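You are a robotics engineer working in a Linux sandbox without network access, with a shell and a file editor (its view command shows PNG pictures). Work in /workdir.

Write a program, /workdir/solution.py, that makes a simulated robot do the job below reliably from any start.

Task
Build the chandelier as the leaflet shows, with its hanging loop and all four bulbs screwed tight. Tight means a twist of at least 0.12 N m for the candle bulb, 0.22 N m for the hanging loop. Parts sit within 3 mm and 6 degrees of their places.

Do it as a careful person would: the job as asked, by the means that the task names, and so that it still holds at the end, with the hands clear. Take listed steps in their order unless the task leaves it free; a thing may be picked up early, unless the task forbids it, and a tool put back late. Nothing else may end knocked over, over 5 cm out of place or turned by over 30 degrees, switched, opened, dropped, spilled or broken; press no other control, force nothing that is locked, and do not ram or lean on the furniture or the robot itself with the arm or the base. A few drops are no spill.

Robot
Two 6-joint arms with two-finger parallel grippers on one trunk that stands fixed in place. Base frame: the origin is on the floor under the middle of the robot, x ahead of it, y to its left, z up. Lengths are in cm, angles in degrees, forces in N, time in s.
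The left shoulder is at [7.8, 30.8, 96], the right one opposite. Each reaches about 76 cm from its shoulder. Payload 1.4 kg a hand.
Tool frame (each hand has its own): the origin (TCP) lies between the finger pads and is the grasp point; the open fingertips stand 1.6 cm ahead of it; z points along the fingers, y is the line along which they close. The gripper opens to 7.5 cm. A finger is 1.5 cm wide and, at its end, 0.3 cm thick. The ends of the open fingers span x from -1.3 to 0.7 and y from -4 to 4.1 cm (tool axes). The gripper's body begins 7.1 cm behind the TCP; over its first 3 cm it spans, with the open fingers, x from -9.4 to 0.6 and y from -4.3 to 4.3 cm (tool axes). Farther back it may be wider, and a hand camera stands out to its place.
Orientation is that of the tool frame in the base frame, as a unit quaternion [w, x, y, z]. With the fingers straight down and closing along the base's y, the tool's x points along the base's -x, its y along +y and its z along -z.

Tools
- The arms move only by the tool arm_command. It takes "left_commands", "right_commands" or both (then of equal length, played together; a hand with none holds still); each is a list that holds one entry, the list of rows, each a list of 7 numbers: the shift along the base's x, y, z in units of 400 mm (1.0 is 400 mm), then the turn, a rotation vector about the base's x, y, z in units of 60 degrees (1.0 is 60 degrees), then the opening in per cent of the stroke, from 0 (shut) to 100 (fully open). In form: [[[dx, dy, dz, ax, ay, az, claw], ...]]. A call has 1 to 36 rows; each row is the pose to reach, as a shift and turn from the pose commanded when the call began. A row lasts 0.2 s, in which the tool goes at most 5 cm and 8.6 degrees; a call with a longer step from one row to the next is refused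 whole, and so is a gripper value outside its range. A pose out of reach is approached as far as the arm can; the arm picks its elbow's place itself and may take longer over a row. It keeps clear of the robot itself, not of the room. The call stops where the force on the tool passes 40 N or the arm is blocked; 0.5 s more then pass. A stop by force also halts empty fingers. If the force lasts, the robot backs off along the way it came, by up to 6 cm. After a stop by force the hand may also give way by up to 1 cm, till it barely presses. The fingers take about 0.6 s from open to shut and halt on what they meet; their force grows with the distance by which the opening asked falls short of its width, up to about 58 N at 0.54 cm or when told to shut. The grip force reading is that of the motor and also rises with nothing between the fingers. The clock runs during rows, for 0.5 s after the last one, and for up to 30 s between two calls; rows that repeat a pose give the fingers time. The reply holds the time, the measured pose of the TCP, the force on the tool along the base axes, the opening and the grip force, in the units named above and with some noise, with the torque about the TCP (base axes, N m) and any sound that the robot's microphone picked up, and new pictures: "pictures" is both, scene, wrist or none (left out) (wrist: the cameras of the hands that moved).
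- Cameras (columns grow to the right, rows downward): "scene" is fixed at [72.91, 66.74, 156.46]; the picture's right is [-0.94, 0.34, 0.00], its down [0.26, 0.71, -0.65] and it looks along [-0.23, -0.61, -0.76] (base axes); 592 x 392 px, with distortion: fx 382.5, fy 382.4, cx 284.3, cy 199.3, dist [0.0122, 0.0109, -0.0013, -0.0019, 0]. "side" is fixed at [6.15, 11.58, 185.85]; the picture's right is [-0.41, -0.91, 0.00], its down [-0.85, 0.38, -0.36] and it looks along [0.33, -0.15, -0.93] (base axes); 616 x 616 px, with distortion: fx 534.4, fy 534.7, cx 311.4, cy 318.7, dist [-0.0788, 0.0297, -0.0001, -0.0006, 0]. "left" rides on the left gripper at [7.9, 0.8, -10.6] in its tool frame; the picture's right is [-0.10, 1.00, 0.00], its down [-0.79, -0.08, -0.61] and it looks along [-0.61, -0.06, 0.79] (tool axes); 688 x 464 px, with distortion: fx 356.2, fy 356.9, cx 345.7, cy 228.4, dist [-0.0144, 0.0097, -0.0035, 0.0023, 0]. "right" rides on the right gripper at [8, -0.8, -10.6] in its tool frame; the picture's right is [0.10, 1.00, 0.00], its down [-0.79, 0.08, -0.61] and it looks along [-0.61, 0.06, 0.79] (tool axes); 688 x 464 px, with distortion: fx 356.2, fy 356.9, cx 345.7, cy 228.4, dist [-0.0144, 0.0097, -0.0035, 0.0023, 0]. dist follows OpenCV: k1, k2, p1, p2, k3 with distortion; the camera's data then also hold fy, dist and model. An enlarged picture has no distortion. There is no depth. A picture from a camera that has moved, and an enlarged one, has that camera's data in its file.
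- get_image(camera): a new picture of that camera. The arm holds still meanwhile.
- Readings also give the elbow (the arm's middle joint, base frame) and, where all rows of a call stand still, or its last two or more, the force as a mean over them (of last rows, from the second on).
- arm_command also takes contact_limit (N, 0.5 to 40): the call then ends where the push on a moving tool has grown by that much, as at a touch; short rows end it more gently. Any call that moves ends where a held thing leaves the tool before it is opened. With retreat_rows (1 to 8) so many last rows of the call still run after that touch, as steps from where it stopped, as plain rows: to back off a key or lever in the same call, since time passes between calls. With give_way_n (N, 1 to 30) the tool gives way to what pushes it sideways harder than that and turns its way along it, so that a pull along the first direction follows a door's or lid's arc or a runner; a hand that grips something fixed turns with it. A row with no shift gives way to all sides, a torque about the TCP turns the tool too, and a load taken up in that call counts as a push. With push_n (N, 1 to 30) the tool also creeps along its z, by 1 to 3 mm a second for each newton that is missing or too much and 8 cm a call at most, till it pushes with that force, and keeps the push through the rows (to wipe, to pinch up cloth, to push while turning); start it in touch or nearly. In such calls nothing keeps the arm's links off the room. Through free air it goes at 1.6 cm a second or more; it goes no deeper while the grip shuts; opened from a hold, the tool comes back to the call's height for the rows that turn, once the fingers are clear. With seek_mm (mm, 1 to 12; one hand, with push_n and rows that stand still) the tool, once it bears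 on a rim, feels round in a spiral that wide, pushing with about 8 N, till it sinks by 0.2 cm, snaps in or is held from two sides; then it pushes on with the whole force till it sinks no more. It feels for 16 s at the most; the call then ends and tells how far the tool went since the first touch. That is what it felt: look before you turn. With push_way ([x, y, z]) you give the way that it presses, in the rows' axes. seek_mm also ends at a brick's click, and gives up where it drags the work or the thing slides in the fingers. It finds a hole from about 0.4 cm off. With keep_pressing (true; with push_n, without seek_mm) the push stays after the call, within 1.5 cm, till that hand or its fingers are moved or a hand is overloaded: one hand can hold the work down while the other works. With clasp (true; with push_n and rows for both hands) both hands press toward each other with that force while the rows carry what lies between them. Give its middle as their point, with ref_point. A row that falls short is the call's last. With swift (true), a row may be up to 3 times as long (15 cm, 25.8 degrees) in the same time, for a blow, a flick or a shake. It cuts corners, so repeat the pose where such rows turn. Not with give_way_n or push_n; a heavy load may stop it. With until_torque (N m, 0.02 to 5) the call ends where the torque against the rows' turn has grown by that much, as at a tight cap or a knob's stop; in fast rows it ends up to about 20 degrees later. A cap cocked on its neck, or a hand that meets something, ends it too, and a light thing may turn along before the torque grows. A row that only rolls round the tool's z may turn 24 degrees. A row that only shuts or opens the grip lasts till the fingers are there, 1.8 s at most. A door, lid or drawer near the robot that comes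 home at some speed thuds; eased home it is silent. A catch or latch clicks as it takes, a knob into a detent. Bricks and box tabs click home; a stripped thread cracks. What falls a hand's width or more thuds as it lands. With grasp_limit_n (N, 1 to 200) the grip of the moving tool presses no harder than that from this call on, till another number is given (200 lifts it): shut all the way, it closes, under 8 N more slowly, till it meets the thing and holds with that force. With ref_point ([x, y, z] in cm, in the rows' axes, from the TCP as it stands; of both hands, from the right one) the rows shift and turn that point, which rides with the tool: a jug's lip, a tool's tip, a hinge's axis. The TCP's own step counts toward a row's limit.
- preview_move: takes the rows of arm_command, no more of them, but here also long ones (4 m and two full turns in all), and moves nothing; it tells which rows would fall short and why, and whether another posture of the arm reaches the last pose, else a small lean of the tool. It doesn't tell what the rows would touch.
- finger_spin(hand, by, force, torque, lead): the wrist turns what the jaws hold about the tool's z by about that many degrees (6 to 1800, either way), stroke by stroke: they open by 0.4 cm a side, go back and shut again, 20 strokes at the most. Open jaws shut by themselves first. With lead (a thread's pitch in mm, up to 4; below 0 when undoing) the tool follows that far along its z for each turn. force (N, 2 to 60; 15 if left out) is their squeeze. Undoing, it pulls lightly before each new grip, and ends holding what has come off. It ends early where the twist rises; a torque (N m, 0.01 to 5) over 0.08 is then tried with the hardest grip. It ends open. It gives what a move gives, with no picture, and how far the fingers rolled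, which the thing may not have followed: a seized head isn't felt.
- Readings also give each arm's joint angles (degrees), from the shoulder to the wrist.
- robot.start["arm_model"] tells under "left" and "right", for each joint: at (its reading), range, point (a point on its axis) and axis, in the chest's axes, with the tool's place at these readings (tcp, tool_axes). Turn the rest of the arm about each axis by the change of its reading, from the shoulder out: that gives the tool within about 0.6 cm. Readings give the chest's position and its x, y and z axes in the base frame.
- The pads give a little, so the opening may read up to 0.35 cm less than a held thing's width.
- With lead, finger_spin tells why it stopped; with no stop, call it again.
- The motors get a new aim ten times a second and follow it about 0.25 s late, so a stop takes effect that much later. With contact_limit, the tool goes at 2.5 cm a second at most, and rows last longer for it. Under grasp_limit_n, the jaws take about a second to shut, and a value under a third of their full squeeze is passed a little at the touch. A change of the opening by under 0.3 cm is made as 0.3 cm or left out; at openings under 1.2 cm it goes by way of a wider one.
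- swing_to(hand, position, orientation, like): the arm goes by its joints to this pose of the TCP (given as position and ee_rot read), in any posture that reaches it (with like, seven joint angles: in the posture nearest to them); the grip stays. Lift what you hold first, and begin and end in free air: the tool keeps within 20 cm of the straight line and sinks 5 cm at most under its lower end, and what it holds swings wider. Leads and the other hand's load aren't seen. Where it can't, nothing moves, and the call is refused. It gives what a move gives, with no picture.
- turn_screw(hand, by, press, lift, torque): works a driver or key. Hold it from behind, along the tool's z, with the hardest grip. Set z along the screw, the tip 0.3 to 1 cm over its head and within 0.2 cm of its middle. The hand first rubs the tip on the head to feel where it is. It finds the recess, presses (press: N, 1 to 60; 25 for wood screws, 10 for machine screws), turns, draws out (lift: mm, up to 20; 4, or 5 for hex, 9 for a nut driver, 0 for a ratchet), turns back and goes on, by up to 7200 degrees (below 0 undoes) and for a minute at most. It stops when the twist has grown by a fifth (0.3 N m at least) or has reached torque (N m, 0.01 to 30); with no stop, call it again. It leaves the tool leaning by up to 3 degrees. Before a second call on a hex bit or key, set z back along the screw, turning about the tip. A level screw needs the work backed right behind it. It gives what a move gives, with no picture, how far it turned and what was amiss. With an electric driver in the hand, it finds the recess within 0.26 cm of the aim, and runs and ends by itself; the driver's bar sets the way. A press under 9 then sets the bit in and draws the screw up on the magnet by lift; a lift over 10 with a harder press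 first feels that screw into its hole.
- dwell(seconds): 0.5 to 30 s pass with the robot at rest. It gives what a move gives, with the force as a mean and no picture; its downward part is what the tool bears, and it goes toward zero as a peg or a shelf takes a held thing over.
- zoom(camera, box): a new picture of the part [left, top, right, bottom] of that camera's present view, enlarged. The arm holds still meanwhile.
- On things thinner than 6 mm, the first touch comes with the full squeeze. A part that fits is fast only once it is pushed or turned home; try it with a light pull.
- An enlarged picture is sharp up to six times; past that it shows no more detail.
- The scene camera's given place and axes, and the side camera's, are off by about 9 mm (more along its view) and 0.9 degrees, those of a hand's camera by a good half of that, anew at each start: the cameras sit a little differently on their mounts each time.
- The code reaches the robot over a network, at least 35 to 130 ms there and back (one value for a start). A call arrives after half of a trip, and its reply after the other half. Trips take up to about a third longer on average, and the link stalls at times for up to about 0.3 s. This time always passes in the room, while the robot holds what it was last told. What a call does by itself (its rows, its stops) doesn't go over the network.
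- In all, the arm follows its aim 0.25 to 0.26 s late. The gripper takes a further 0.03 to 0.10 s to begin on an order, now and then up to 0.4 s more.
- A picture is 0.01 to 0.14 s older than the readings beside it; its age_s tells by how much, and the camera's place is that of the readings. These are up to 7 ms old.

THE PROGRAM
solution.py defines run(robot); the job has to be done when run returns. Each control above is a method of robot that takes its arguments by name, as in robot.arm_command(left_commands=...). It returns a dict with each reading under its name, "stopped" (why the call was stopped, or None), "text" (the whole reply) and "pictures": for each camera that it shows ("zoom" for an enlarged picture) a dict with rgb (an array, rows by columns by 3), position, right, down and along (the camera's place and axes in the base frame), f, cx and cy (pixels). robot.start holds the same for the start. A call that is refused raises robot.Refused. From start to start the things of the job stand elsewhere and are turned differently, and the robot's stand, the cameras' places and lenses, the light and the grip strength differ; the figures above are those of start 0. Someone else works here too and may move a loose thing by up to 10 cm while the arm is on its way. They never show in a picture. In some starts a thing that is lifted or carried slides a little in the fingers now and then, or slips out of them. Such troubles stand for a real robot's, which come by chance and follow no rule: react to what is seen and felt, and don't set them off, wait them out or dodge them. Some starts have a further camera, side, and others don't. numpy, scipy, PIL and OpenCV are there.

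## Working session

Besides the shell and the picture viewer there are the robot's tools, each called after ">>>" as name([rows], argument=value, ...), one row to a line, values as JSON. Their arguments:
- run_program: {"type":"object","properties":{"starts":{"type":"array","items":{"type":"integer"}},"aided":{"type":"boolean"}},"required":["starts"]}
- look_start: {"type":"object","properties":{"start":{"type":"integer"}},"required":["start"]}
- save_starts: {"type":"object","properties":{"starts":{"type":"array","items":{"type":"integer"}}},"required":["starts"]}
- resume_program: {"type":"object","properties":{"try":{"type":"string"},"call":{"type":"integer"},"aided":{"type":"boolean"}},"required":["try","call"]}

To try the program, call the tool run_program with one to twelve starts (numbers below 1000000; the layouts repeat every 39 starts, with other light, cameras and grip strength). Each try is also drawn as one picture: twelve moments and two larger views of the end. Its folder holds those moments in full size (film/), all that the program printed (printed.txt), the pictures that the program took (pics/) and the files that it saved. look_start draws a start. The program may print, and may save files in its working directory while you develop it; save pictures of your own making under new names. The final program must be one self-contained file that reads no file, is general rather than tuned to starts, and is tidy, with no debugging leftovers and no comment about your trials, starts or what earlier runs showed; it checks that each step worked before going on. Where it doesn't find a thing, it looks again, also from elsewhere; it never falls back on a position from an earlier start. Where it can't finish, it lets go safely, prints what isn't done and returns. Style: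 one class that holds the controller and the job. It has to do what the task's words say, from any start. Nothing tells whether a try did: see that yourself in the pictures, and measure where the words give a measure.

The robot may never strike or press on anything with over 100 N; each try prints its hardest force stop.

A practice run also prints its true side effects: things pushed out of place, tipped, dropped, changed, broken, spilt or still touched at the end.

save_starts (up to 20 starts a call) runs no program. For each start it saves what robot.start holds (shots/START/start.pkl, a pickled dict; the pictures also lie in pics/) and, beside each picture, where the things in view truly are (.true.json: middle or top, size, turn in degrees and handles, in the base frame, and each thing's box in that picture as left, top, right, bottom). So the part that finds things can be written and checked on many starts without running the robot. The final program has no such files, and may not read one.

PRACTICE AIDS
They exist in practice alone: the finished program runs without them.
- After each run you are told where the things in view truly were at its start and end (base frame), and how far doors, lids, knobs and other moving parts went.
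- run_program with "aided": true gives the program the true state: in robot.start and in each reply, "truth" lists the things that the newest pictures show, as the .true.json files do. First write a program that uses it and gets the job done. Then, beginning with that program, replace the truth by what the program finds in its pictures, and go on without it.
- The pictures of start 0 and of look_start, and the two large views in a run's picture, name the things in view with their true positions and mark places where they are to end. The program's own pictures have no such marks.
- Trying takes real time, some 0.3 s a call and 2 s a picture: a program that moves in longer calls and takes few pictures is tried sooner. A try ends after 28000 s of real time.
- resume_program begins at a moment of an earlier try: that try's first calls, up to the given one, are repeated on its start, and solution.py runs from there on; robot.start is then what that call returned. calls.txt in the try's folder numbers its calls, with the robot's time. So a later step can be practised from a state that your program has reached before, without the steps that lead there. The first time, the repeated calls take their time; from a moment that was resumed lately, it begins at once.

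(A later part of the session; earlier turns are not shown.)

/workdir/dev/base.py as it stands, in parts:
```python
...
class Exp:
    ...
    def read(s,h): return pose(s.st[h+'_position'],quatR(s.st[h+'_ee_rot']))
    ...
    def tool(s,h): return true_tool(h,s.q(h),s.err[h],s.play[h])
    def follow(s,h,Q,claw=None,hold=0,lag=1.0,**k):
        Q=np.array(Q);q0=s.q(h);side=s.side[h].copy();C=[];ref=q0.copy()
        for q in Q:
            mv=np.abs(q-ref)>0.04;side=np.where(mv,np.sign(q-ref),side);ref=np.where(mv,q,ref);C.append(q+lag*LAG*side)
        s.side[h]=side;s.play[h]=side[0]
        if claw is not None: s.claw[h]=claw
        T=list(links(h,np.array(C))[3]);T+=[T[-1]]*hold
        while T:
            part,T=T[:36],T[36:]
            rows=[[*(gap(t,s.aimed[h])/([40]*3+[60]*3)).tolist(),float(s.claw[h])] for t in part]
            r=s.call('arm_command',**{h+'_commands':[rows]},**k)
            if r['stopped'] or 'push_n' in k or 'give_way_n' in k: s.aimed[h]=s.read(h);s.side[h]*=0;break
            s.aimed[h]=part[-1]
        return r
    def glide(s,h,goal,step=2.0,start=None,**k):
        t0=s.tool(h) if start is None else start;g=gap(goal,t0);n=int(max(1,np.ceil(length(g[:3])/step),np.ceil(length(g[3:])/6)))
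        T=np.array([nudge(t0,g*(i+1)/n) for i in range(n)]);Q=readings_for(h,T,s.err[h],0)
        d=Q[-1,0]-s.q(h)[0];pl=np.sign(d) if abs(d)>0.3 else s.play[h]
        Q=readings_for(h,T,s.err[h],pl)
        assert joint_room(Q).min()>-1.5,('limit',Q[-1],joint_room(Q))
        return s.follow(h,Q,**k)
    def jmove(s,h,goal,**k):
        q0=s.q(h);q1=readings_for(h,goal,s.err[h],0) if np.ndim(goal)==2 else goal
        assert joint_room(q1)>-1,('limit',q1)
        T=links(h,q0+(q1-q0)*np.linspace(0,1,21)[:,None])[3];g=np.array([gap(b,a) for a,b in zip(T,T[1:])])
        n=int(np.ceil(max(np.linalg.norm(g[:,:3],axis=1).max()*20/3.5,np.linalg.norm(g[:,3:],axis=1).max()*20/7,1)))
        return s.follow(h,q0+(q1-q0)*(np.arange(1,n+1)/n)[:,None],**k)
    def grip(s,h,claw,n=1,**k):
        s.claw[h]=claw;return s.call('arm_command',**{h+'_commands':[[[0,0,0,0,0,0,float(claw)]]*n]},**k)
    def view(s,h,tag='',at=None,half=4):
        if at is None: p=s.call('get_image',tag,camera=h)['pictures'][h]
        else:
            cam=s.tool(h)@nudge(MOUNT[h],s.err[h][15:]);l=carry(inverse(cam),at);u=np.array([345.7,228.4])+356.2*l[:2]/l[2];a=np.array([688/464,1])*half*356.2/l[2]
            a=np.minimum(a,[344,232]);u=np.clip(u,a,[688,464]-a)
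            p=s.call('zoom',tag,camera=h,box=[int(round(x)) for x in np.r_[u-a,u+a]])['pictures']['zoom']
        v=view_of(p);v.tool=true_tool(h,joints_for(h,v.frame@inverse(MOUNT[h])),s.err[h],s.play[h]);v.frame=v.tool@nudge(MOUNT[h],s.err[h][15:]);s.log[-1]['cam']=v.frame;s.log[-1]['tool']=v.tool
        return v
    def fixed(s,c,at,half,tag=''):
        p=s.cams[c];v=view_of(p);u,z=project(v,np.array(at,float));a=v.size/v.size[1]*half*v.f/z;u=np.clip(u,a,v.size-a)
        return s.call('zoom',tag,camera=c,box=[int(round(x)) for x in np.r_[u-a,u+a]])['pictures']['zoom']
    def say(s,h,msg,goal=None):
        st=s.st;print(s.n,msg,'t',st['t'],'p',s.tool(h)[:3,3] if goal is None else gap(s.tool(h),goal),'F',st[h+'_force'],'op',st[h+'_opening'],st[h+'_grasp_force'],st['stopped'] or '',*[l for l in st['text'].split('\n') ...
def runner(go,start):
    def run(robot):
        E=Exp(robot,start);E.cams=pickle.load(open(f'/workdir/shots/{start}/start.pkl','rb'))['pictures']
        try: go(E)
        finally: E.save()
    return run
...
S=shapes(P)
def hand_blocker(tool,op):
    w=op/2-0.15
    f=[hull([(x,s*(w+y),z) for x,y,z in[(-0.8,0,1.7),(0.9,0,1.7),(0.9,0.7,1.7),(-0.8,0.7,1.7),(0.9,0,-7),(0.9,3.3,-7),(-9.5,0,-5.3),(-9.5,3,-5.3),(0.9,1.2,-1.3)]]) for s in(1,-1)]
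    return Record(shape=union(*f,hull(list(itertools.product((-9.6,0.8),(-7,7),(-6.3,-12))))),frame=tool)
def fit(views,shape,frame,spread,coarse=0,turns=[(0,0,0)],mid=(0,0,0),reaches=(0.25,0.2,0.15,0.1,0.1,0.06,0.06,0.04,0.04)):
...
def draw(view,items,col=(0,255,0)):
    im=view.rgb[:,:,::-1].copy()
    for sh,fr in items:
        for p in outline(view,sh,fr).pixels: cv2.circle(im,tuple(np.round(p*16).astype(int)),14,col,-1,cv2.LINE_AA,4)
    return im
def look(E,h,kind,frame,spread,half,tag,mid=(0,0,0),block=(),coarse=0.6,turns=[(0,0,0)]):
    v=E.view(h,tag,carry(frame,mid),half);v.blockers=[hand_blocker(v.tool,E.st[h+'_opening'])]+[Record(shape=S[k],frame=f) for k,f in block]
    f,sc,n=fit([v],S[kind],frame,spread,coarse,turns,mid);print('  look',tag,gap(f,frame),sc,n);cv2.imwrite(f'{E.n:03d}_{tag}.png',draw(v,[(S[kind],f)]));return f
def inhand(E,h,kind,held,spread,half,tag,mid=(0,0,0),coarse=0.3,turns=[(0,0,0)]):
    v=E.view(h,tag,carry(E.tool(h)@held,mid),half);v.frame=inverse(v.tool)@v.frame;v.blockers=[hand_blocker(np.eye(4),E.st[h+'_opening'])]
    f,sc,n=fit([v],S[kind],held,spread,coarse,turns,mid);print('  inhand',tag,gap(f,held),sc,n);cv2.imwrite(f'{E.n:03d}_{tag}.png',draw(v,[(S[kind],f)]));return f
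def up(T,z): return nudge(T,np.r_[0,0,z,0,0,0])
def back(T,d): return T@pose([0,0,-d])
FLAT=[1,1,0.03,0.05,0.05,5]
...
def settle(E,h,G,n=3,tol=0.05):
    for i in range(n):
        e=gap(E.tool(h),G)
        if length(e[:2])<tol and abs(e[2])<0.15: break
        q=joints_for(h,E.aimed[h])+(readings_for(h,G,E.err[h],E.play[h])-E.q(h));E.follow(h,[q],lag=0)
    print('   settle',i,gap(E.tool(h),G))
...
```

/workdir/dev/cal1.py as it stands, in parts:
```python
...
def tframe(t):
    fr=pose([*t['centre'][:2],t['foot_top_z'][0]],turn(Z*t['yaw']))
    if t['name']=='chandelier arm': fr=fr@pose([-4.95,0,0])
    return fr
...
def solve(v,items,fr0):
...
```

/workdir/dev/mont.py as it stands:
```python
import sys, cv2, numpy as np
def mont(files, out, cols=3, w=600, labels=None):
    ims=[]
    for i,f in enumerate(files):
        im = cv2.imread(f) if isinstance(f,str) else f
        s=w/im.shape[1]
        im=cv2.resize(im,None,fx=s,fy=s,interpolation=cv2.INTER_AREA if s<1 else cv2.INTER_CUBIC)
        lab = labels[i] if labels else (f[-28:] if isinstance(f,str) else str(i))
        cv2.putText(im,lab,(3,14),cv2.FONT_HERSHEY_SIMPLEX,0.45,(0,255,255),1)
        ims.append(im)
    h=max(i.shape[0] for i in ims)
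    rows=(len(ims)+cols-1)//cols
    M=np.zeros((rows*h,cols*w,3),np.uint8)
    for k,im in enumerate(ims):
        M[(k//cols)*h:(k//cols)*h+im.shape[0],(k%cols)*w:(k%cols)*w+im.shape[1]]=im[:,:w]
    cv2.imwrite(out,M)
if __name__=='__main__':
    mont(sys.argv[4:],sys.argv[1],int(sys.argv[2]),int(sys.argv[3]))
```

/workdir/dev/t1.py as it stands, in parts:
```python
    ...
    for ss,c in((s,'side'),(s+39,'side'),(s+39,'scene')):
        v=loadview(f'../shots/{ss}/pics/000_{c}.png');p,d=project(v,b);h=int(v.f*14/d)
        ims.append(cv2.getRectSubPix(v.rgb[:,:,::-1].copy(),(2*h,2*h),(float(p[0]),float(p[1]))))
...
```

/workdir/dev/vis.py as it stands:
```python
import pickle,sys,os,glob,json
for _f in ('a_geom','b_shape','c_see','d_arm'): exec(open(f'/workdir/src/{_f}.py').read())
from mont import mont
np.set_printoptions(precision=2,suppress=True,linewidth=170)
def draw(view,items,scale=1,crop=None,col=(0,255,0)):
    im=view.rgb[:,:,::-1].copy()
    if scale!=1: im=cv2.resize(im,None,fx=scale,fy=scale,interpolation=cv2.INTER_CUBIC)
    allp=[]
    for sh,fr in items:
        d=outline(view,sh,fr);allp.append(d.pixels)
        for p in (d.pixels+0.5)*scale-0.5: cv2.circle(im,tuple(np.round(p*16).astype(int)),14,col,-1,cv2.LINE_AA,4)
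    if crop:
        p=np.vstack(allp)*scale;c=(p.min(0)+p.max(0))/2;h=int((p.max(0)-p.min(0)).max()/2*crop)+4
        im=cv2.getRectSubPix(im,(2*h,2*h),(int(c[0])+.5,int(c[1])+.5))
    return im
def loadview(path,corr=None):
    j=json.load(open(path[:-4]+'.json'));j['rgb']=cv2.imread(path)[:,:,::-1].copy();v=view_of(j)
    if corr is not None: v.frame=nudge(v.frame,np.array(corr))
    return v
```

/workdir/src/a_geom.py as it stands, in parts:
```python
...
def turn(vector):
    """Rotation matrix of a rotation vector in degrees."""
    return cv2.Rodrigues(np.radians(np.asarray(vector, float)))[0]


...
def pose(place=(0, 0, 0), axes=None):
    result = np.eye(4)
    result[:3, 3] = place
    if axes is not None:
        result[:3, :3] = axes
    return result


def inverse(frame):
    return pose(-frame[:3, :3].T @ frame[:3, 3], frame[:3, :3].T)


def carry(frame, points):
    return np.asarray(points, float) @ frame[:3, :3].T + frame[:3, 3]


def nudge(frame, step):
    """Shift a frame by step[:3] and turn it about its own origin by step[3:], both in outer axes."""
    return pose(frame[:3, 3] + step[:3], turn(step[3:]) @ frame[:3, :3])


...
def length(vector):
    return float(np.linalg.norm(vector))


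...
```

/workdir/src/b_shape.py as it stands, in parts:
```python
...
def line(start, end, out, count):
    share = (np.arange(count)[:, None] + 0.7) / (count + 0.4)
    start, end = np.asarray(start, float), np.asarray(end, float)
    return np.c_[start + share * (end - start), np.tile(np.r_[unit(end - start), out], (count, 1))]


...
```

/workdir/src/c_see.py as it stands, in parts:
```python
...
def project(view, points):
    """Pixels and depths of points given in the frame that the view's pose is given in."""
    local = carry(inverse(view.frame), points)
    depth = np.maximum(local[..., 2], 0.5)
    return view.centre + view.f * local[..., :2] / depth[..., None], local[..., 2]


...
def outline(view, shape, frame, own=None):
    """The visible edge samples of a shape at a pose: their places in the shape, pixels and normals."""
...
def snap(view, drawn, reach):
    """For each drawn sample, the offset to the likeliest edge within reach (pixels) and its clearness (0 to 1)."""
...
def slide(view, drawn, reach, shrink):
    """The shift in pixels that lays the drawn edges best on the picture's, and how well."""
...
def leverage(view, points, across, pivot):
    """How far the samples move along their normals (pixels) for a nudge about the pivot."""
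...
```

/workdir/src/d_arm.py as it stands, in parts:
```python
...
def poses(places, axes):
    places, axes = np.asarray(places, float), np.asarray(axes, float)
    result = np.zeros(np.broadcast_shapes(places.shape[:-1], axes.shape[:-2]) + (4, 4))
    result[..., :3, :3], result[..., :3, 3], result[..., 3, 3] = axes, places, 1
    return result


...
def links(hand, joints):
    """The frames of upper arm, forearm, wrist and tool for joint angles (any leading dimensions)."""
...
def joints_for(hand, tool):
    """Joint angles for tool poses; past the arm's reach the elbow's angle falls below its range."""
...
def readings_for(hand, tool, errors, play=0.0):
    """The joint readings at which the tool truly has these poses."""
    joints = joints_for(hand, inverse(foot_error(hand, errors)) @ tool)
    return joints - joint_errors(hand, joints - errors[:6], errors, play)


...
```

>>> resume_program(try="014_start0", call=38)

```text
start 0: the program crashed; ended at 68 s after 16 calls; force stops 0; side effects: lamp bulb1 is still touched; picture: runs/016_start0/film.png
truly, at the start (base frame, cm): chandelier hub middle [36.3, -8.4, 83.2], turned 24.0 degrees; chandelier arm middle [33.5, 20.9, 80.7], turned 90.0 degrees; candle cup middle [61.3, 13.6, 74.8], turned -15.0 degrees; candle sleeve middle [68.5, -33.2, 76.6], turned -89.0 degrees; chandelier arm middle [38.7, 20.9, 80.7], turned 90.0 degrees; candle cup middle [48.0, 45.9, 74.8], turned 95.0 degrees; candle sleeve middle [51.6, -29.0, 76.6], turned -50.0 degrees; chandelier arm middle [43.9, 20.9, 80.7], turned 90.0 degrees; candle cup middle [66.3, -0.5, 74.8], turned 49.0 degrees; candle sleeve middle [36.9, -58.6, 76.6], turned -65.0 degrees; chandelier arm middle [49.1, 20.9, 80.7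], turned 90.0 degrees; candle cup middle [43.8, 4.5, 74.8], turned -42.0 degrees; candle sleeve middle [58.5, -37.4, 76.6], turned 82.0 degrees; hub cover middle [36.7, -43.9, 75.5], turned -35.0 degrees; oak column middle [36.8, -19.1, 77.9], turned 99.0 degrees; brass collar middle [60.1, -22.1, 74.8], turned 79.0 degrees
truly, at the end (base frame, cm): chandelier hub middle [36.3, -8.4, 83.2], turned 24.0 degrees; chandelier arm middle [33.5, 20.9, 80.7], turned 90.0 degrees; candle cup middle [61.3, 13.6, 74.8], turned -15.0 degrees; candle sleeve middle [68.5, -33.2, 76.6], turned -89.0 degrees; chandelier arm middle [38.7, 20.9, 80.7], turned 90.0 degrees; candle cup middle [48.0, 45.9, 74.8], turned 95.0 degrees; candle sleeve middle [51.6, -29.0, 76.6], turned -50.0 degrees; chandelier arm middle [43.9, 20.9, 80.7], turned 90.0 degrees; candle cup middle [66.3, -0.5, 74.8], turned 49.0 degrees; candle sleeve middle [36.9, -58.6, 76.6], turned -65.0 degrees; chandelier arm middle [49.2, 21.0, 80.7], turned 87.0 degrees; candle cup middle [43.8, 4.5, 74.8], turned -42.0 degrees; candle sleeve middle [58.5, -37.4, 76.6], turned 82.0 degrees; hub cover middle [36.7, -43.9, 75.5], turned -35.0 degrees; oak column middle [36.8, -19.1, 77.9], turned 99.0 degrees; brass collar middle [60.1, -22.1, 74.8], turned 79.0 degrees
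   settle 1 [-0.12  0.07 -0.06  0.15  0.25  0.28]
depth 0.5806745380622829 [49.02 25.68 86.77] 0.51 0.36
0 (0.08, 0.28, -0.05, -0.02, 0.42) (0.09, 0.54, -0.1, -0.13, 0.38) (0.08, 0.42, -0.01, -0.17, 0.37) (0.08, 0.33, -0.17, -0.21, 0.28) 7.3 None []
   settle 1 [ 0.03 -0.    0.02  0.36 -0.17  0.12]
depth 0.7084320242625495 [49.28 25.76 86.76] 0.53 0.38
Traceback (most recent call last):
  File "/workdir/dev/base.py", line 67, in run
    try: go(E)
         ~~^^^
  File "solution.py", line 18, in go
    spin(prev,y);prev=y;out.append((E.st[h+'_torque'][2],*gap(E.tool(h),T(y))[[0,1,2,5]].round(2).tolist()))
    ~~~~^^^^^^^^
  File "solution.py", line 8, in spin
    n=int(np.ceil(abs(a-b)/7.5));return E.follow(h,readings_for(h,poses(c,aim(np.linspace(a,b,n+1)[1:])),E.err[h]),**k)
                                        ~~~~~~~~^^^^^^^^^^^^^^^^^^^^^^^^^^^^^^^^^^^^^^^^^^^^^^^^^^^^^^^^^^^^^^^^^^^^^^^
  File "/workdir/dev/base.py", line 32, in follow
    r=s.call('arm_command',**{h+'_commands':[rows]},**k)
  File "/workdir/dev/base.py", line 14, in call
    r=getattr(s.r,name)(**k);s.n+=1
Refused: row 1 steps farther than a row can; nothing moved
```

```bash
cd /workdir/dev; python - <<'E'
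s=open('base.py').read()
s=s.replace("T=list(links(h,np.array(C))[3]);T+=[T[-1]]*hold","""T=[];prev=s.aimed[h]
        for t in links(h,np.array(C))[3]:
            g=gap(t,prev);n=int(np.ceil(max(length(g[:3])/4.8,length(g[3:])/8.4,1e-9)));T+=[nudge(prev,g*(i+1)/n) for i in range(n)];prev=t
        T+=[T[-1]]*hold""")
open('base.py','w').write(s)
E
```

```text
(no output)
```

>>> resume_program(try="014_start0", call=38)

```text
start 0: the program ran to its end; ended at 146 s after 59 calls; force stops 0; side effects: none; picture: runs/017_start0/film.png
truly, at the start (base frame, cm): chandelier hub middle [36.3, -8.4, 83.2], turned 24.0 degrees; chandelier arm middle [33.5, 20.9, 80.7], turned 90.0 degrees; candle cup middle [61.3, 13.6, 74.8], turned -15.0 degrees; candle sleeve middle [68.5, -33.2, 76.6], turned -89.0 degrees; chandelier arm middle [38.7, 20.9, 80.7], turned 90.0 degrees; candle cup middle [48.0, 45.9, 74.8], turned 95.0 degrees; candle sleeve middle [51.6, -29.0, 76.6], turned -50.0 degrees; chandelier arm middle [43.9, 20.9, 80.7], turned 90.0 degrees; candle cup middle [66.3, -0.5, 74.8], turned 49.0 degrees; candle sleeve middle [36.9, -58.6, 76.6], turned -65.0 degrees; chandelier arm middle [49.1, 20.9, 80.7], turned 90.0 degrees; candle cup middle [43.8, 4.5, 74.8], turned -42.0 degrees; candle sleeve middle [58.5, -37.4, 76.6], turned 82.0 degrees; hub cover middle [36.7, -43.9, 75.5], turned -35.0 degrees; oak column middle [36.8, -19.1, 77.9], turned 99.0 degrees; brass collar middle [60.1, -22.1, 74.8], turned 79.0 degrees
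truly, at the end (base frame, cm): chandelier hub middle [36.3, -8.4, 83.2], turned 24.0 degrees; chandelier arm middle [33.5, 20.9, 80.7], turned 90.0 degrees; candle cup middle [61.3, 13.6, 74.8], turned -15.0 degrees; candle sleeve middle [68.5, -33.2, 76.6], turned -89.0 degrees; chandelier arm middle [38.7, 20.9, 80.7], turned 90.0 degrees; candle cup middle [48.0, 45.9, 74.8], turned 95.0 degrees; candle sleeve middle [51.6, -29.0, 76.6], turned -50.0 degrees; chandelier arm middle [43.9, 20.9, 80.7], turned 90.0 degrees; candle cup middle [66.3, -0.5, 74.8], turned 49.0 degrees; candle sleeve middle [36.9, -58.6, 76.6], turned -65.0 degrees; chandelier arm middle [49.6, 20.9, 80.7], turned 84.0 degrees; candle cup middle [43.8, 4.5, 74.8], turned -42.0 degrees; candle sleeve middle [58.5, -37.4, 76.6], turned 82.0 degrees; hub cover middle [36.7, -43.9, 75.5], turned -35.0 degrees; oak column middle [36.8, -19.1, 77.9], turned 99.0 degrees; brass collar middle [60.1, -22.1, 74.8], turned 79.0 degrees
   settle 1 [-0.12  0.07 -0.06  0.15  0.25  0.28]
depth 0.5799931193104015 [49.02 25.68 86.77] 0.51 0.37
0 (0.07, 0.38, -0.06, -0.04, 0.52) (0.1, 0.4, -0.1, -0.13, 0.5) (0.08, 0.45, -0.04, -0.16, 0.38) (0.1, 0.37, -0.15, -0.19, 0.12) 7.3 None []
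   settle 1 [-0.03  0.02 -0.06  0.05  0.02  0.38]
depth 0.7258509410483924 [49.36 25.73 86.76] 0.53 0.41
1 (0.12, -0.0, 0.01, -0.04, 0.53) (0.12, 0.14, 0.04, -0.09, 0.38) (0.1, 0.49, 0.11, -0.08, 0.47) (0.06, 0.48, -0.21, -0.09, 0.27) 6.9 None []
   settle 1 [-0.05  0.01  0.03  0.19 -0.15  0.28]
depth 0.8012509698463646 [49.6  25.66 86.74] 0.48 0.36
2 (0.07, 0.17, 0.0, -0.0, 0.52) (0.09, 0.33, -0.02, -0.05, 0.49) (0.11, 0.39, -0.07, -0.09, 0.63) (0.08, 0.35, -0.25, -0.09, 0.11) 6.9 None []
   settle 1 [ 0.02 -0.05  0.08  0.4   0.16  0.12]
depth 0.9695609559284009 [49.7  25.72 86.77] 0.54 0.4
3 (0.04, 0.12, -0.05, -0.01, 0.53) (0.08, 0.22, -0.03, -0.07, 0.39) (0.09, 0.36, -0.1, -0.04, 0.12) (0.11, 0.34, -0.17, -0.08, 0.28) 10.9 None []
   settle 1 [-0.07  0.1  -0.06  0.2   0.01  0.28]
depth 1.0817653266308298 [49.74 25.68 86.75] 0.53 0.35
4 (0.08, 0.22, 0.05, -0.05, 0.52) (0.09, 0.22, -0.07, -0.14, 0.27) (0.07, 0.33, -0.11, -0.16, 0.48) (0.1, 0.16, -0.13, -0.22, 0.28) 7.9 None []
   settle 1 [ 0.01  0.04 -0.    0.02 -0.12  0.29]
depth 1.2274494431386387 [49.67 25.64 86.76] 0.53 0.34
5 (0.11, 0.23, 0.02, -0.0, 0.67) (0.11, 0.44, -0.03, -0.07, 0.38) (0.06, 0.4, -0.15, -0.06, 0.48) (0.23, 0.34, -0.15, -0.09, 1.17) 6.9 None []
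```

```bash
cd /workdir/dev; tail -3 ../runs/017_start0/calls.txt; cat > e11.py <<'E'
import sys; sys.path.insert(0,'/workdir/dev')
from base import *
def go(E):
    h='left';K='bulb';c=np.array([49.9,25.6,90.2]);E.claw[h]=65
    T=lambda y:pose(c,aim(y));B=pose([49.9,25.6,85.4]);A=pose([49.1,16.0,74.6],turn(Z*85))
    def spin(a,b,**k): 
        n=int(np.ceil(abs(a-b)/7.5));return E.follow(h,readings_for(h,poses(c,aim(np.linspace(a,b,n+1)[1:])),E.err[h]),**k)
    def depth(A,B):
        v=E.view(h,'b',[*c[:2],87],6);v.blockers=[hand_blocker(v.tool,4.9),Record(shape=S[K],frame=B)]
        A,s1,_=fit([v],S['chandelier arm'],A,[1,1,0.01,.5,.5,2],0.4);v.blockers.pop();top=carry(A,[9.6,0,12.2])
        B,s2,_=fit([v],S[K],pose(top+A[:3,2]*(B[2,3]-86.8),A[:3,:3]),[.003,.003,.5,.01,.01,.01],0.3);print('depth',top[2]-B[2,3],top,s1,s2);cv2.imwrite(f'{E.n:03d}.png',draw(v,[(S[K],B),(S['chandelier arm'],A)]));return A,B
    spin(-100,40);settle(E,h,T(40),2);A,B=depth(A,B);c[:2]=B[:2,3];settle(E,h,T(40),2)
    for F,y0 in((8,40),(15,10),(30,-20),(200,-50)):
        E.grip(h,0,grasp_limit_n=F);E.say(h,'grip')
        for y in np.arange(y0-3,y0-31,-3):
            spin(y+3,y);print(y,E.st[h+'_torque'][2],gap(E.tool(h),T(y))[[0,1,2,5]],E.st['stopped'],[l for l in E.st['text'].split('\n') if l and not l.strip().startswith(('left','right','chest','t:'))])
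    E.fixed('scene',[49.3,25.5,86],9)
run=runner(go,0)
E
cp e11.py ../solution.py
```

```text
95 145.2 s arm_command
96 146.1 s arm_command
97 146.2 s zoom
```

>>> resume_program(try="017_start0", call=96)

```text
start 0: the program ran to its end; ended at 191 s after 51 calls; force stops 0; side effects: lamp bulb1 is still touched; picture: runs/018_start0/film.png
truly, at the start (base frame, cm): chandelier hub middle [36.3, -8.4, 83.2], turned 24.0 degrees; chandelier arm middle [33.5, 20.9, 80.7], turned 90.0 degrees; candle cup middle [61.3, 13.6, 74.8], turned -15.0 degrees; candle sleeve middle [68.5, -33.2, 76.6], turned -89.0 degrees; chandelier arm middle [38.7, 20.9, 80.7], turned 90.0 degrees; candle cup middle [48.0, 45.9, 74.8], turned 95.0 degrees; candle sleeve middle [51.6, -29.0, 76.6], turned -50.0 degrees; chandelier arm middle [43.9, 20.9, 80.7], turned 90.0 degrees; candle cup middle [66.3, -0.5, 74.8], turned 49.0 degrees; candle sleeve middle [36.9, -58.6, 76.6], turned -65.0 degrees; chandelier arm middle [49.1, 20.9, 80.7], turned 90.0 degrees; candle cup middle [43.8, 4.5, 74.8], turned -42.0 degrees; candle sleeve middle [58.5, -37.4, 76.6], turned 82.0 degrees; hub cover middle [36.7, -43.9, 75.5], turned -35.0 degrees; oak column middle [36.8, -19.1, 77.9], turned 99.0 degrees; brass collar middle [60.1, -22.1, 74.8], turned 79.0 degrees
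truly, at the end (base frame, cm): chandelier hub middle [36.3, -8.4, 83.2], turned 24.0 degrees; chandelier arm middle [33.5, 20.9, 80.7], turned 90.0 degrees; candle cup middle [61.3, 13.6, 74.8], turned -15.0 degrees; candle sleeve middle [68.5, -33.2, 76.6], turned -89.0 degrees; chandelier arm middle [38.7, 20.9, 80.7], turned 90.0 degrees; candle cup middle [48.0, 45.9, 74.8], turned 95.0 degrees; candle sleeve middle [51.6, -29.0, 76.6], turned -50.0 degrees; chandelier arm middle [43.9, 20.9, 80.7], turned 90.0 degrees; candle cup middle [66.3, -0.5, 74.8], turned 49.0 degrees; candle sleeve middle [36.9, -58.6, 76.6], turned -65.0 degrees; chandelier arm middle [49.7, 21.0, 80.8], turned 82.0 degrees; candle cup middle [43.8, 4.5, 74.8], turned -42.0 degrees; candle sleeve middle [58.5, -37.4, 76.6], turned 82.0 degrees; hub cover middle [36.7, -43.9, 75.5], turned -35.0 degrees; oak column middle [36.8, -19.1, 77.9], turned 99.0 degrees; brass collar middle [60.1, -22.1, 74.8], turned 79.0 degrees
   settle 1 [-0.04  0.05  0.24 -0.02  0.02  0.17]
depth 1.3379626774609221 [49.9  25.73 86.75] 0.57 0.36
   settle 1 [ 0.01  0.04 -0.07  0.04 -0.2  -0.05]
7 grip t 156.2 p [49.92 25.75 90.05] F [-6.2, -1.1, -0.5] op 3.25 7.1 
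37 0.27 [ 0.11 -0.06 -0.03  0.45] None []
34 0.28 [ 0.14 -0.07  0.03  0.7 ] None []
31 0.27 [ 0.06 -0.14  0.03  0.97] None []
28 0.25 [ 0.07 -0.19  0.01  0.85] None []
25 0.33 [ 0.12 -0.07  0.04  0.75] None []
22 0.27 [ 0.08 -0.06  0.06  0.94] None []
19 0.31 [ 0.18 -0.07  0.01  0.81] None []
16 0.28 [ 0.16 -0.07  0.04  0.69] None []
13 0.24 [ 0.14 -0.05  0.04  0.58] None []
10 0.2 [ 0.03 -0.13  0.01  0.13] None []
18 grip t 165.5 p [49.95 25.61 90.23] F [-7.5, -0.5, -3.5] op 3.22 15.6 
7 0.38 [ 0.14 -0.16  0.08  1.75] None []
4 0.47 [ 0.25 -0.21  0.09  2.23] None []
1 0.53 [ 0.32 -0.21  0.11  2.59] None []
-2 0.49 [ 0.33 -0.23  0.08  2.15] None []
-5 0.46 [ 0.34 -0.27  0.12  2.28] None []
-8 0.46 [ 0.39 -0.27  0.09  1.72] None []
-11 0.34 [ 0.22 -0.18  0.01  1.39] None []
-14 0.4 [ 0.23 -0.22  0.03  1.38] None []
-17 0.47 [ 0.33 -0.24  0.08  1.83] None []
-20 0.54 [ 0.27 -0.18 -0.02  2.16] None []
29 grip t 174.0 p [50.15 25.51 90.19] F [1.0, 0.2, -1.5] op 3.19 27.4 
-23 0.77 [ 0.39 -0.25  0.01  4.1 ] None []
-26 0.75 [ 0.32 -0.16 -0.07  3.84] None []
-29 0.69 [ 0.21 -0.17 -0.08  3.42] None []
-32 0.67 [ 0.22 -0.2  -0.12  3.34] None []
-35 0.52 [ 0.31 -0.23 -0.14  2.75] None []
-38 0.58 [ 0.35 -0.23 -0.14  2.59] None []
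-41 0.68 [ 0.33 -0.21 -0.12  2.91] None []
-44 0.74 [ 0.32 -0.2  -0.16  3.8 ] None []
-47 0.8 [ 0.28 -0.18 -0.19  3.72] None []
-50 0.73 [ 0.31 -0.24 -0.19  3.58] None []
40 grip t 183.0 p [50.18 25.48 90.02] F [7.3, -1.2, -0.2] op 3.18 56.6 
-53 1.08 [ 0.26 -0.24 -0.16  5.82] None []
-56 1.2 [ 0.25 -0.29 -0.18  6.67] None []
-59 0.86 [ 0.27 -0.42 -0.17  4.24] None []
-62 0.97 [ 0.24 -0.38 -0.18  4.88] None []
-65 1.06 [ 0.24 -0.36 -0.19  5.62] None []
-68 1.26 [ 0.33 -0.37 -0.24  6.87] None []
-71 1.42 [ 0.32 -0.34 -0.23  7.71] None []
-74 1.71 [ 0.26 -0.29 -0.24  8.58] None []
-77 1.32 [ 0.28 -0.23 -0.22  6.97] None []
-80 1.14 [ 0.24 -0.16 -0.25  6.36] None []
```

```bash
cd /workdir/dev
cat > t5.py <<'E'
from base import *
from vis import loadview
from mont import mont
def truth(s):
    T={}
    for c in ('side','scene','left','right'):
        for t in json.load(open(f'/workdir/shots/{s}/pics/000_{c}.true.json'))['things']: T[t['name'],tuple(t['centre'])]=t
    return list(T.values())
def tframe(t):
    fr=pose([*t['centre'][:2],t['foot_top_z'][0]],turn(Z*t['yaw']))
    return fr@pose([-4.95,0,0]) if t['name']=='chandelier arm' else fr
def fixcam(v,items):
    ds=[outline(v,*it) for it in items];d=Record(**{k:np.concatenate([getattr(x,k) for x in ds]) for k in('pixels','across','depth')})
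    s,sc=slide(v,d,20,1);v.frame=v.frame@pose(axes=turn(np.degrees([s[1],-s[0],0])/v.f*0.95))
    for reach in(4,3,3,2,2,1.5,1.5):
        H=np.diag([1,1,1,1,1,1.]);g=np.zeros(6)
        for sh,fr in items:
            d=outline(v,sh,fr)
            if len(d.pixels)<10: continue
            off,w=snap(v,d,reach);w=w/(1+(off/(reach*0.4))**2)**2;J=-leverage(v,carry(fr,d.points),d.across,v.frame[:3,3]);H+=J.T@(J*w[:,None]);g+=J.T@(w*off)
        v.frame=nudge(v.frame,np.linalg.solve(H,g))
    return v
if __name__=='__main__':
  ims=[]
  for s in range(20):
    T=truth(s);arms=np.array([t['centre'] for t in T if t['name']=='chandelier arm']);x0,y0=arms[:,0].min(),arms[0,1]
    vs=[loadview(f'../shots/{ss}/pics/000_{c}.png') for ss in (s,s+39) for c in ('side','scene')]
    gy,gx=np.meshgrid(y0+45-np.arange(0,145,0.3),x0+55-np.arange(0,68,0.3));G=np.stack([gx,gy,gx*0+74],-1)
    out=[]
    for v in vs:
        v=fixcam(v,[(S[t['name']],tframe(t)) for t in T]);px,_=project(v,G);im=cv2.remap(v.rgb[:,:,::-1].copy(),px[...,0].astype(np.float32),px[...,1].astype(np.float32),cv2.INTER_LINEAR)
        f=im.astype(float);wood=((f[...,2]>f[...,0]*1.25)).mean();out.append((wood*abs(v.frame[2,2])**.5,im))
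    im=max(out,key=lambda o:o[0])[1]
    for x in(-5.5,39): cv2.line(im,(0,int((55-x)/.3)),(999,int((55-x)/.3)),(0,255,0),1)
    for y in(35,-10,-52,-90): cv2.line(im,(int((45-y)/.3),0),(int((45-y)/.3),999),(0,255,0),1)
    cv2.putText(im,f'{x0} {y0}',(40,14),0,0.5,(0,0,255),1);ims.append(im)
  mont(ims,'m2.png',4,484)
E
python t5.py
```

```text
(no output)
```

View /workdir/dev/m2.png

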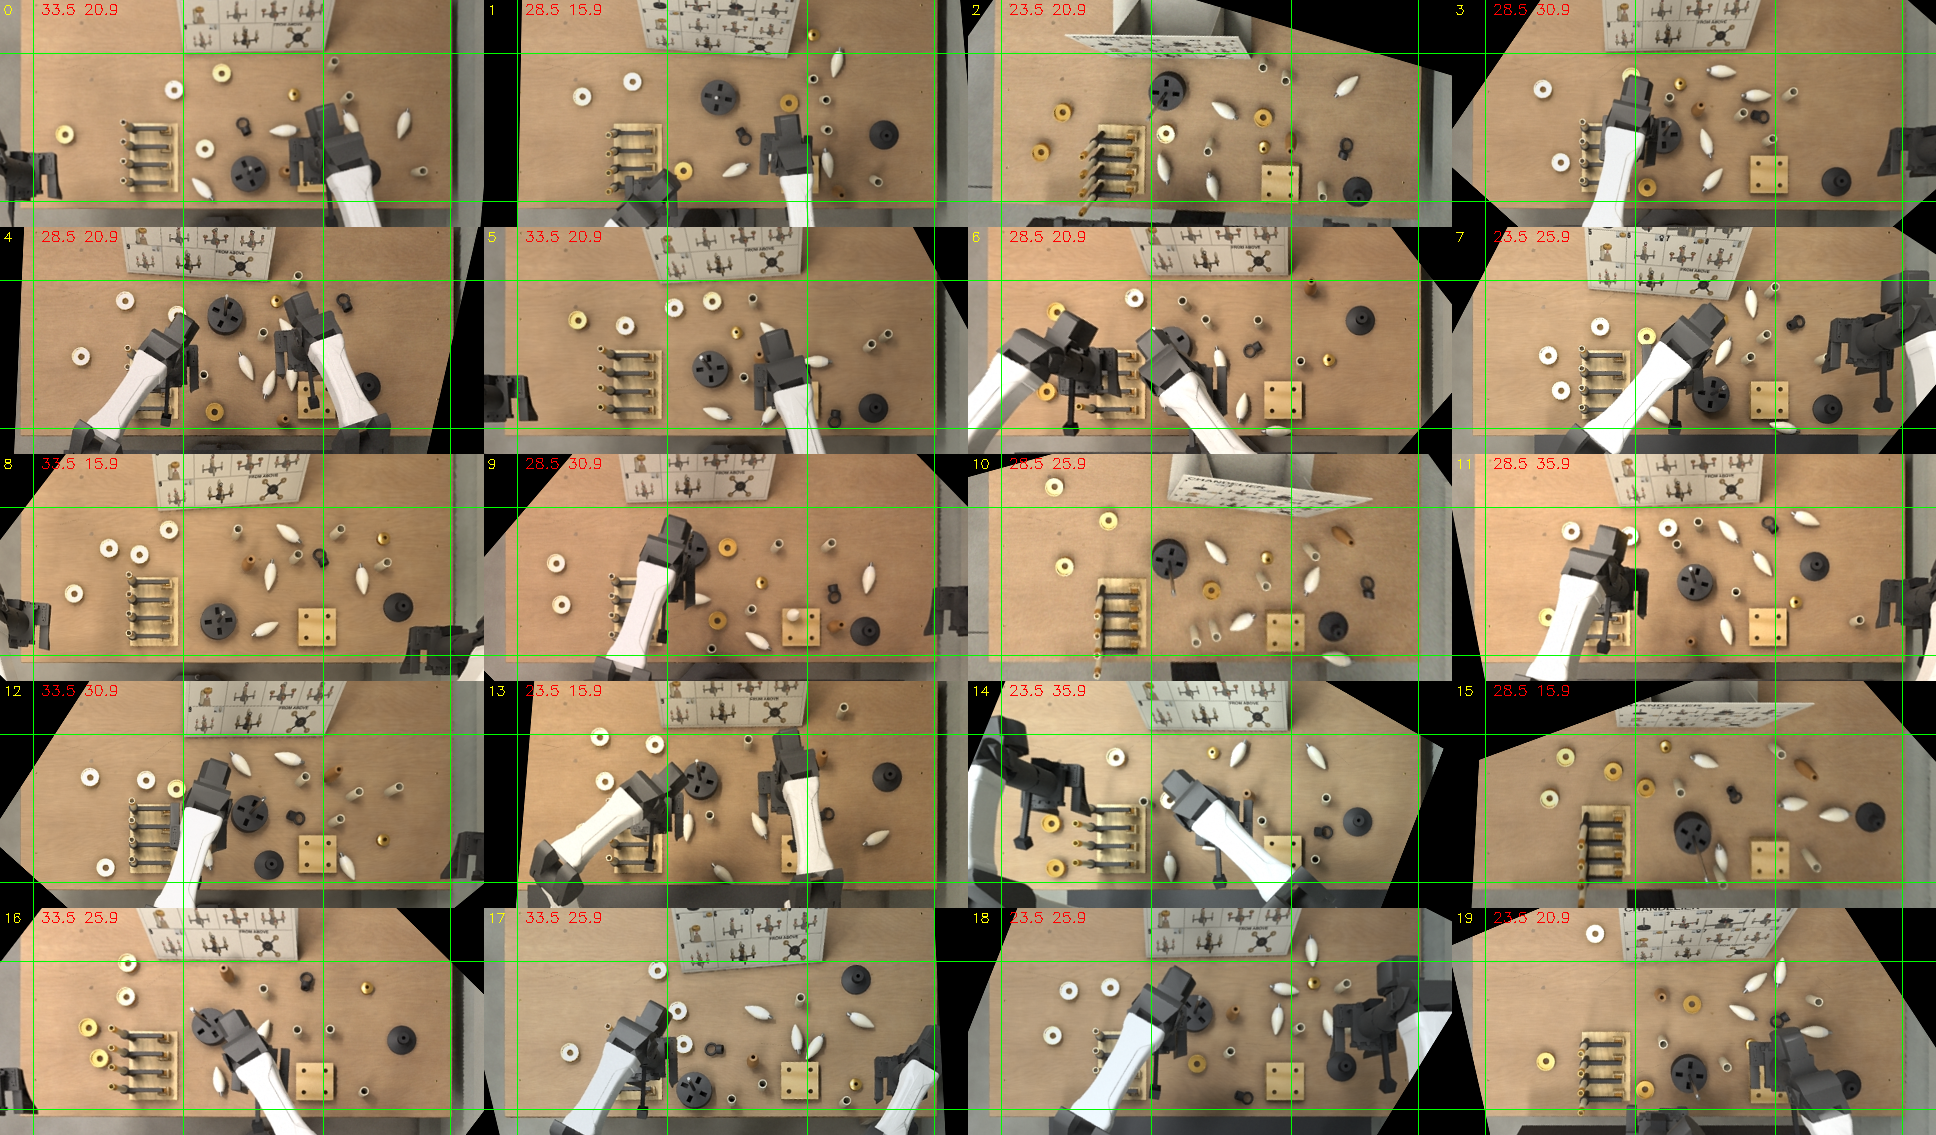

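```bash
cd /workdir/dev
cat > e12.py <<'E'
import sys; sys.path.insert(0,'/workdir/dev')
from base import *
def go(E):
    h='left';K='chandelier hub';H=pose([36.3,-8.4,74],turn(Z*24))
    g=lambda H:pose(carry(H,[0,0,15]),aim(-70,38))
    E.jmove(h,pose([35,10,102],aim(-50,30)),claw=50);E.jmove(h,back(g(H),7))
    H=look(E,h,K,H,FLAT,9,'hub',(0,0,8));G=g(H)
    E.glide(h,G,1);settle(E,h,G);E.grip(h,0);E.say(h,'shut',G);held=inverse(E.tool(h))@H
    for d in(1,2,3,4,6):
        E.glide(h,up(G,d),1,start=up(G,d-1));E.say(h,f'lift {d}',up(G,d))
    for d in (-2,2,-2,2):
        E.follow(h,[joints_for(h,up(E.aimed[h],d*k/4)) for k in(1,2,3,4)],lag=0,hold=2);print(E.st[h+'_mean force'],gap(E.aimed[h],E.read(h)))
    held=inhand(E,h,K,held,[.5,.1,.5,2,3,3],9,'held',(0,0,8),1)
    H2=pose([55.5,2.5,74],turn(Z*70));G=H2@inverse(held)
    E.glide(h,up(G,7),2);settle(E,h,up(G,6));E.glide(h,up(G,0.5),0.7);E.say(h,'low',G);settle(E,h,up(G,0.3));E.glide(h,up(G,-0.5),0.3);E.say(h,'down',G)
    E.follow(h,[joints_for(h,up(E.aimed[h],-0.5))],lag=0);E.say(h,'down',G);print(gap(E.aimed[h],E.read(h)))
    E.grip(h,50);E.say(h,'open',G);E.glide(h,back(G,8))
run=runner(go,0)
E
cp e12.py ../solution.py
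```

```text
(no output)
```

>>> run_program(starts=[0])

```text
start 0: the program ran to its end; ended at 36 s after 30 calls; force stops 0; side effects: none; picture: runs/019_start0/film.png
truly, at the start (base frame, cm): chandelier hub middle [36.3, -8.4, 83.2], turned 24.0 degrees; chandelier arm middle [33.5, 20.9, 80.7], turned 90.0 degrees; candle cup middle [61.3, 13.6, 74.8], turned -15.0 degrees; candle sleeve middle [68.5, -33.2, 76.6], turned -89.0 degrees; chandelier arm middle [38.7, 20.9, 80.7], turned 90.0 degrees; candle cup middle [48.0, 45.9, 74.8], turned 95.0 degrees; candle sleeve middle [51.6, -29.0, 76.6], turned -50.0 degrees; chandelier arm middle [43.9, 20.9, 80.7], turned 90.0 degrees; candle cup middle [66.3, -0.5, 74.8], turned 49.0 degrees; candle sleeve middle [36.9, -58.6, 76.6], turned -65.0 degrees; chandelier arm middle [49.1, 20.9, 80.7], turned 90.0 degrees; candle cup middle [43.8, 4.5, 74.8], turned -42.0 degrees; candle sleeve middle [58.5, -37.4, 76.6], turned 82.0 degrees; hub cover middle [36.7, -43.9, 75.5], turned -35.0 degrees; oak column middle [36.8, -19.1, 77.9], turned 99.0 degrees; brass collar middle [60.1, -22.1, 74.8], turned 79.0 degrees
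truly, at the end (base frame, cm): chandelier hub middle [54.4, 2.8, 83.2], turned 79.0 degrees; chandelier arm middle [33.5, 20.9, 80.7], turned 90.0 degrees; candle cup middle [61.3, 13.6, 74.8], turned -15.0 degrees; candle sleeve middle [68.5, -33.2, 76.6], turned -89.0 degrees; chandelier arm middle [38.7, 20.9, 80.7], turned 90.0 degrees; candle cup middle [48.0, 45.9, 74.8], turned 95.0 degrees; candle sleeve middle [51.6, -29.0, 76.6], turned -50.0 degrees; chandelier arm middle [43.9, 20.9, 80.7], turned 90.0 degrees; candle cup middle [66.3, -0.5, 74.8], turned 49.0 degrees; candle sleeve middle [36.9, -58.6, 76.6], turned -65.0 degrees; chandelier arm middle [49.1, 20.9, 80.7], turned 90.0 degrees; candle cup middle [45.7, 9.9, 74.8], turned 5.0 degrees; candle sleeve middle [58.5, -37.4, 76.6], turned 82.0 degrees; hub cover middle [36.7, -43.9, 75.5], turned -35.0 degrees; oak column middle [36.8, -19.1, 77.9], turned 99.0 degrees; brass collar middle [60.1, -22.1, 74.8], turned 79.0 degrees
  look hub [-0.2  -0.22  0.   -0.    0.02 -1.48] 0.44 100
   settle 2 [ 0.07 -0.07  0.04 -0.04 -0.09  0.36]
8 shut t 10.1 p [ 0.24 -0.01 -0.01 -0.01 -0.43  0.9 ] F [0.0, 0.9, 1.5] op 0.95 58.2 
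9 lift 1 t 10.9 p [ 0.09  0.11 -0.88  0.5  -0.26  0.11] F [1.3, -0.4, -6.3] op 0.95 58.2 
10 lift 2 t 11.7 p [-0.42  0.67 -1.84  2.32  1.16  0.16] F [0.2, -1.9, -6.9] op 0.95 58.3 
11 lift 3 t 12.4 p [-0.77  1.15 -2.82  3.62  2.31  0.12] F [-3.0, 4.7, -11.1] op 0.95 57.9 
12 lift 4 t 13.2 p [-1.28  1.89 -3.79  5.73  3.87  0.29] F [-3.2, 3.0, -13.4] op 0.95 57.6 
13 lift 6 t 13.9 p [-2.33  3.25 -5.39  9.49  6.86  0.37] F [-6.0, 5.7, -16.7] op 0.95 57.8 
[0.98, -2.44, -5.82] [ 2.02 -2.6   4.71 -8.7  -6.    0.1 ]
[-5.33, 5.34, -16.85] [ 2.22 -2.9   6.31 -9.73 -6.87  0.05]
[1.15, -2.6, -6.29] [ 2.02 -2.64  4.72 -8.84 -6.08 -0.06]
[-4.37, 4.16, -16.51] [ 2.23 -2.95  6.42 -9.89 -6.9   0.03]
  inhand held [-1.08  0.4   0.08  0.16  0.55  0.12] 0.17 89
   settle 2 [-1.23  1.18 -4.49  3.82  6.26  0.27]
23 low t 28.8 p [-0.77  0.82  0.85  1.57  1.59  0.44] F [-0.3, 2.0, -3.5] op 0.96 58.1  stops so far: 1
   settle 2 [ 0.18  0.1   0.45 -0.19 -0.79  0.15]
27 down t 32.7 p [ 0.21  0.13  0.77 -0.3  -1.14  0.24] F [4.4, -1.9, 3.1] op 0.96 58.3  stops so far: 1
28 down t 33.4 p [ 0.19  0.16  0.71 -0.34 -1.35  0.25] F [-4.6, 2.8, 1.1] op 0.96 57.8  stops so far: 1
[-0.51 -0.3  -2.52  0.5   2.13 -0.36]
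29 open t 34.4 p [ 1.64 -0.81  1.83 -2.86 -5.52  0.33] F [1.1, -0.6, -1.1] op 3.76 0.1  stops so far: 1
```

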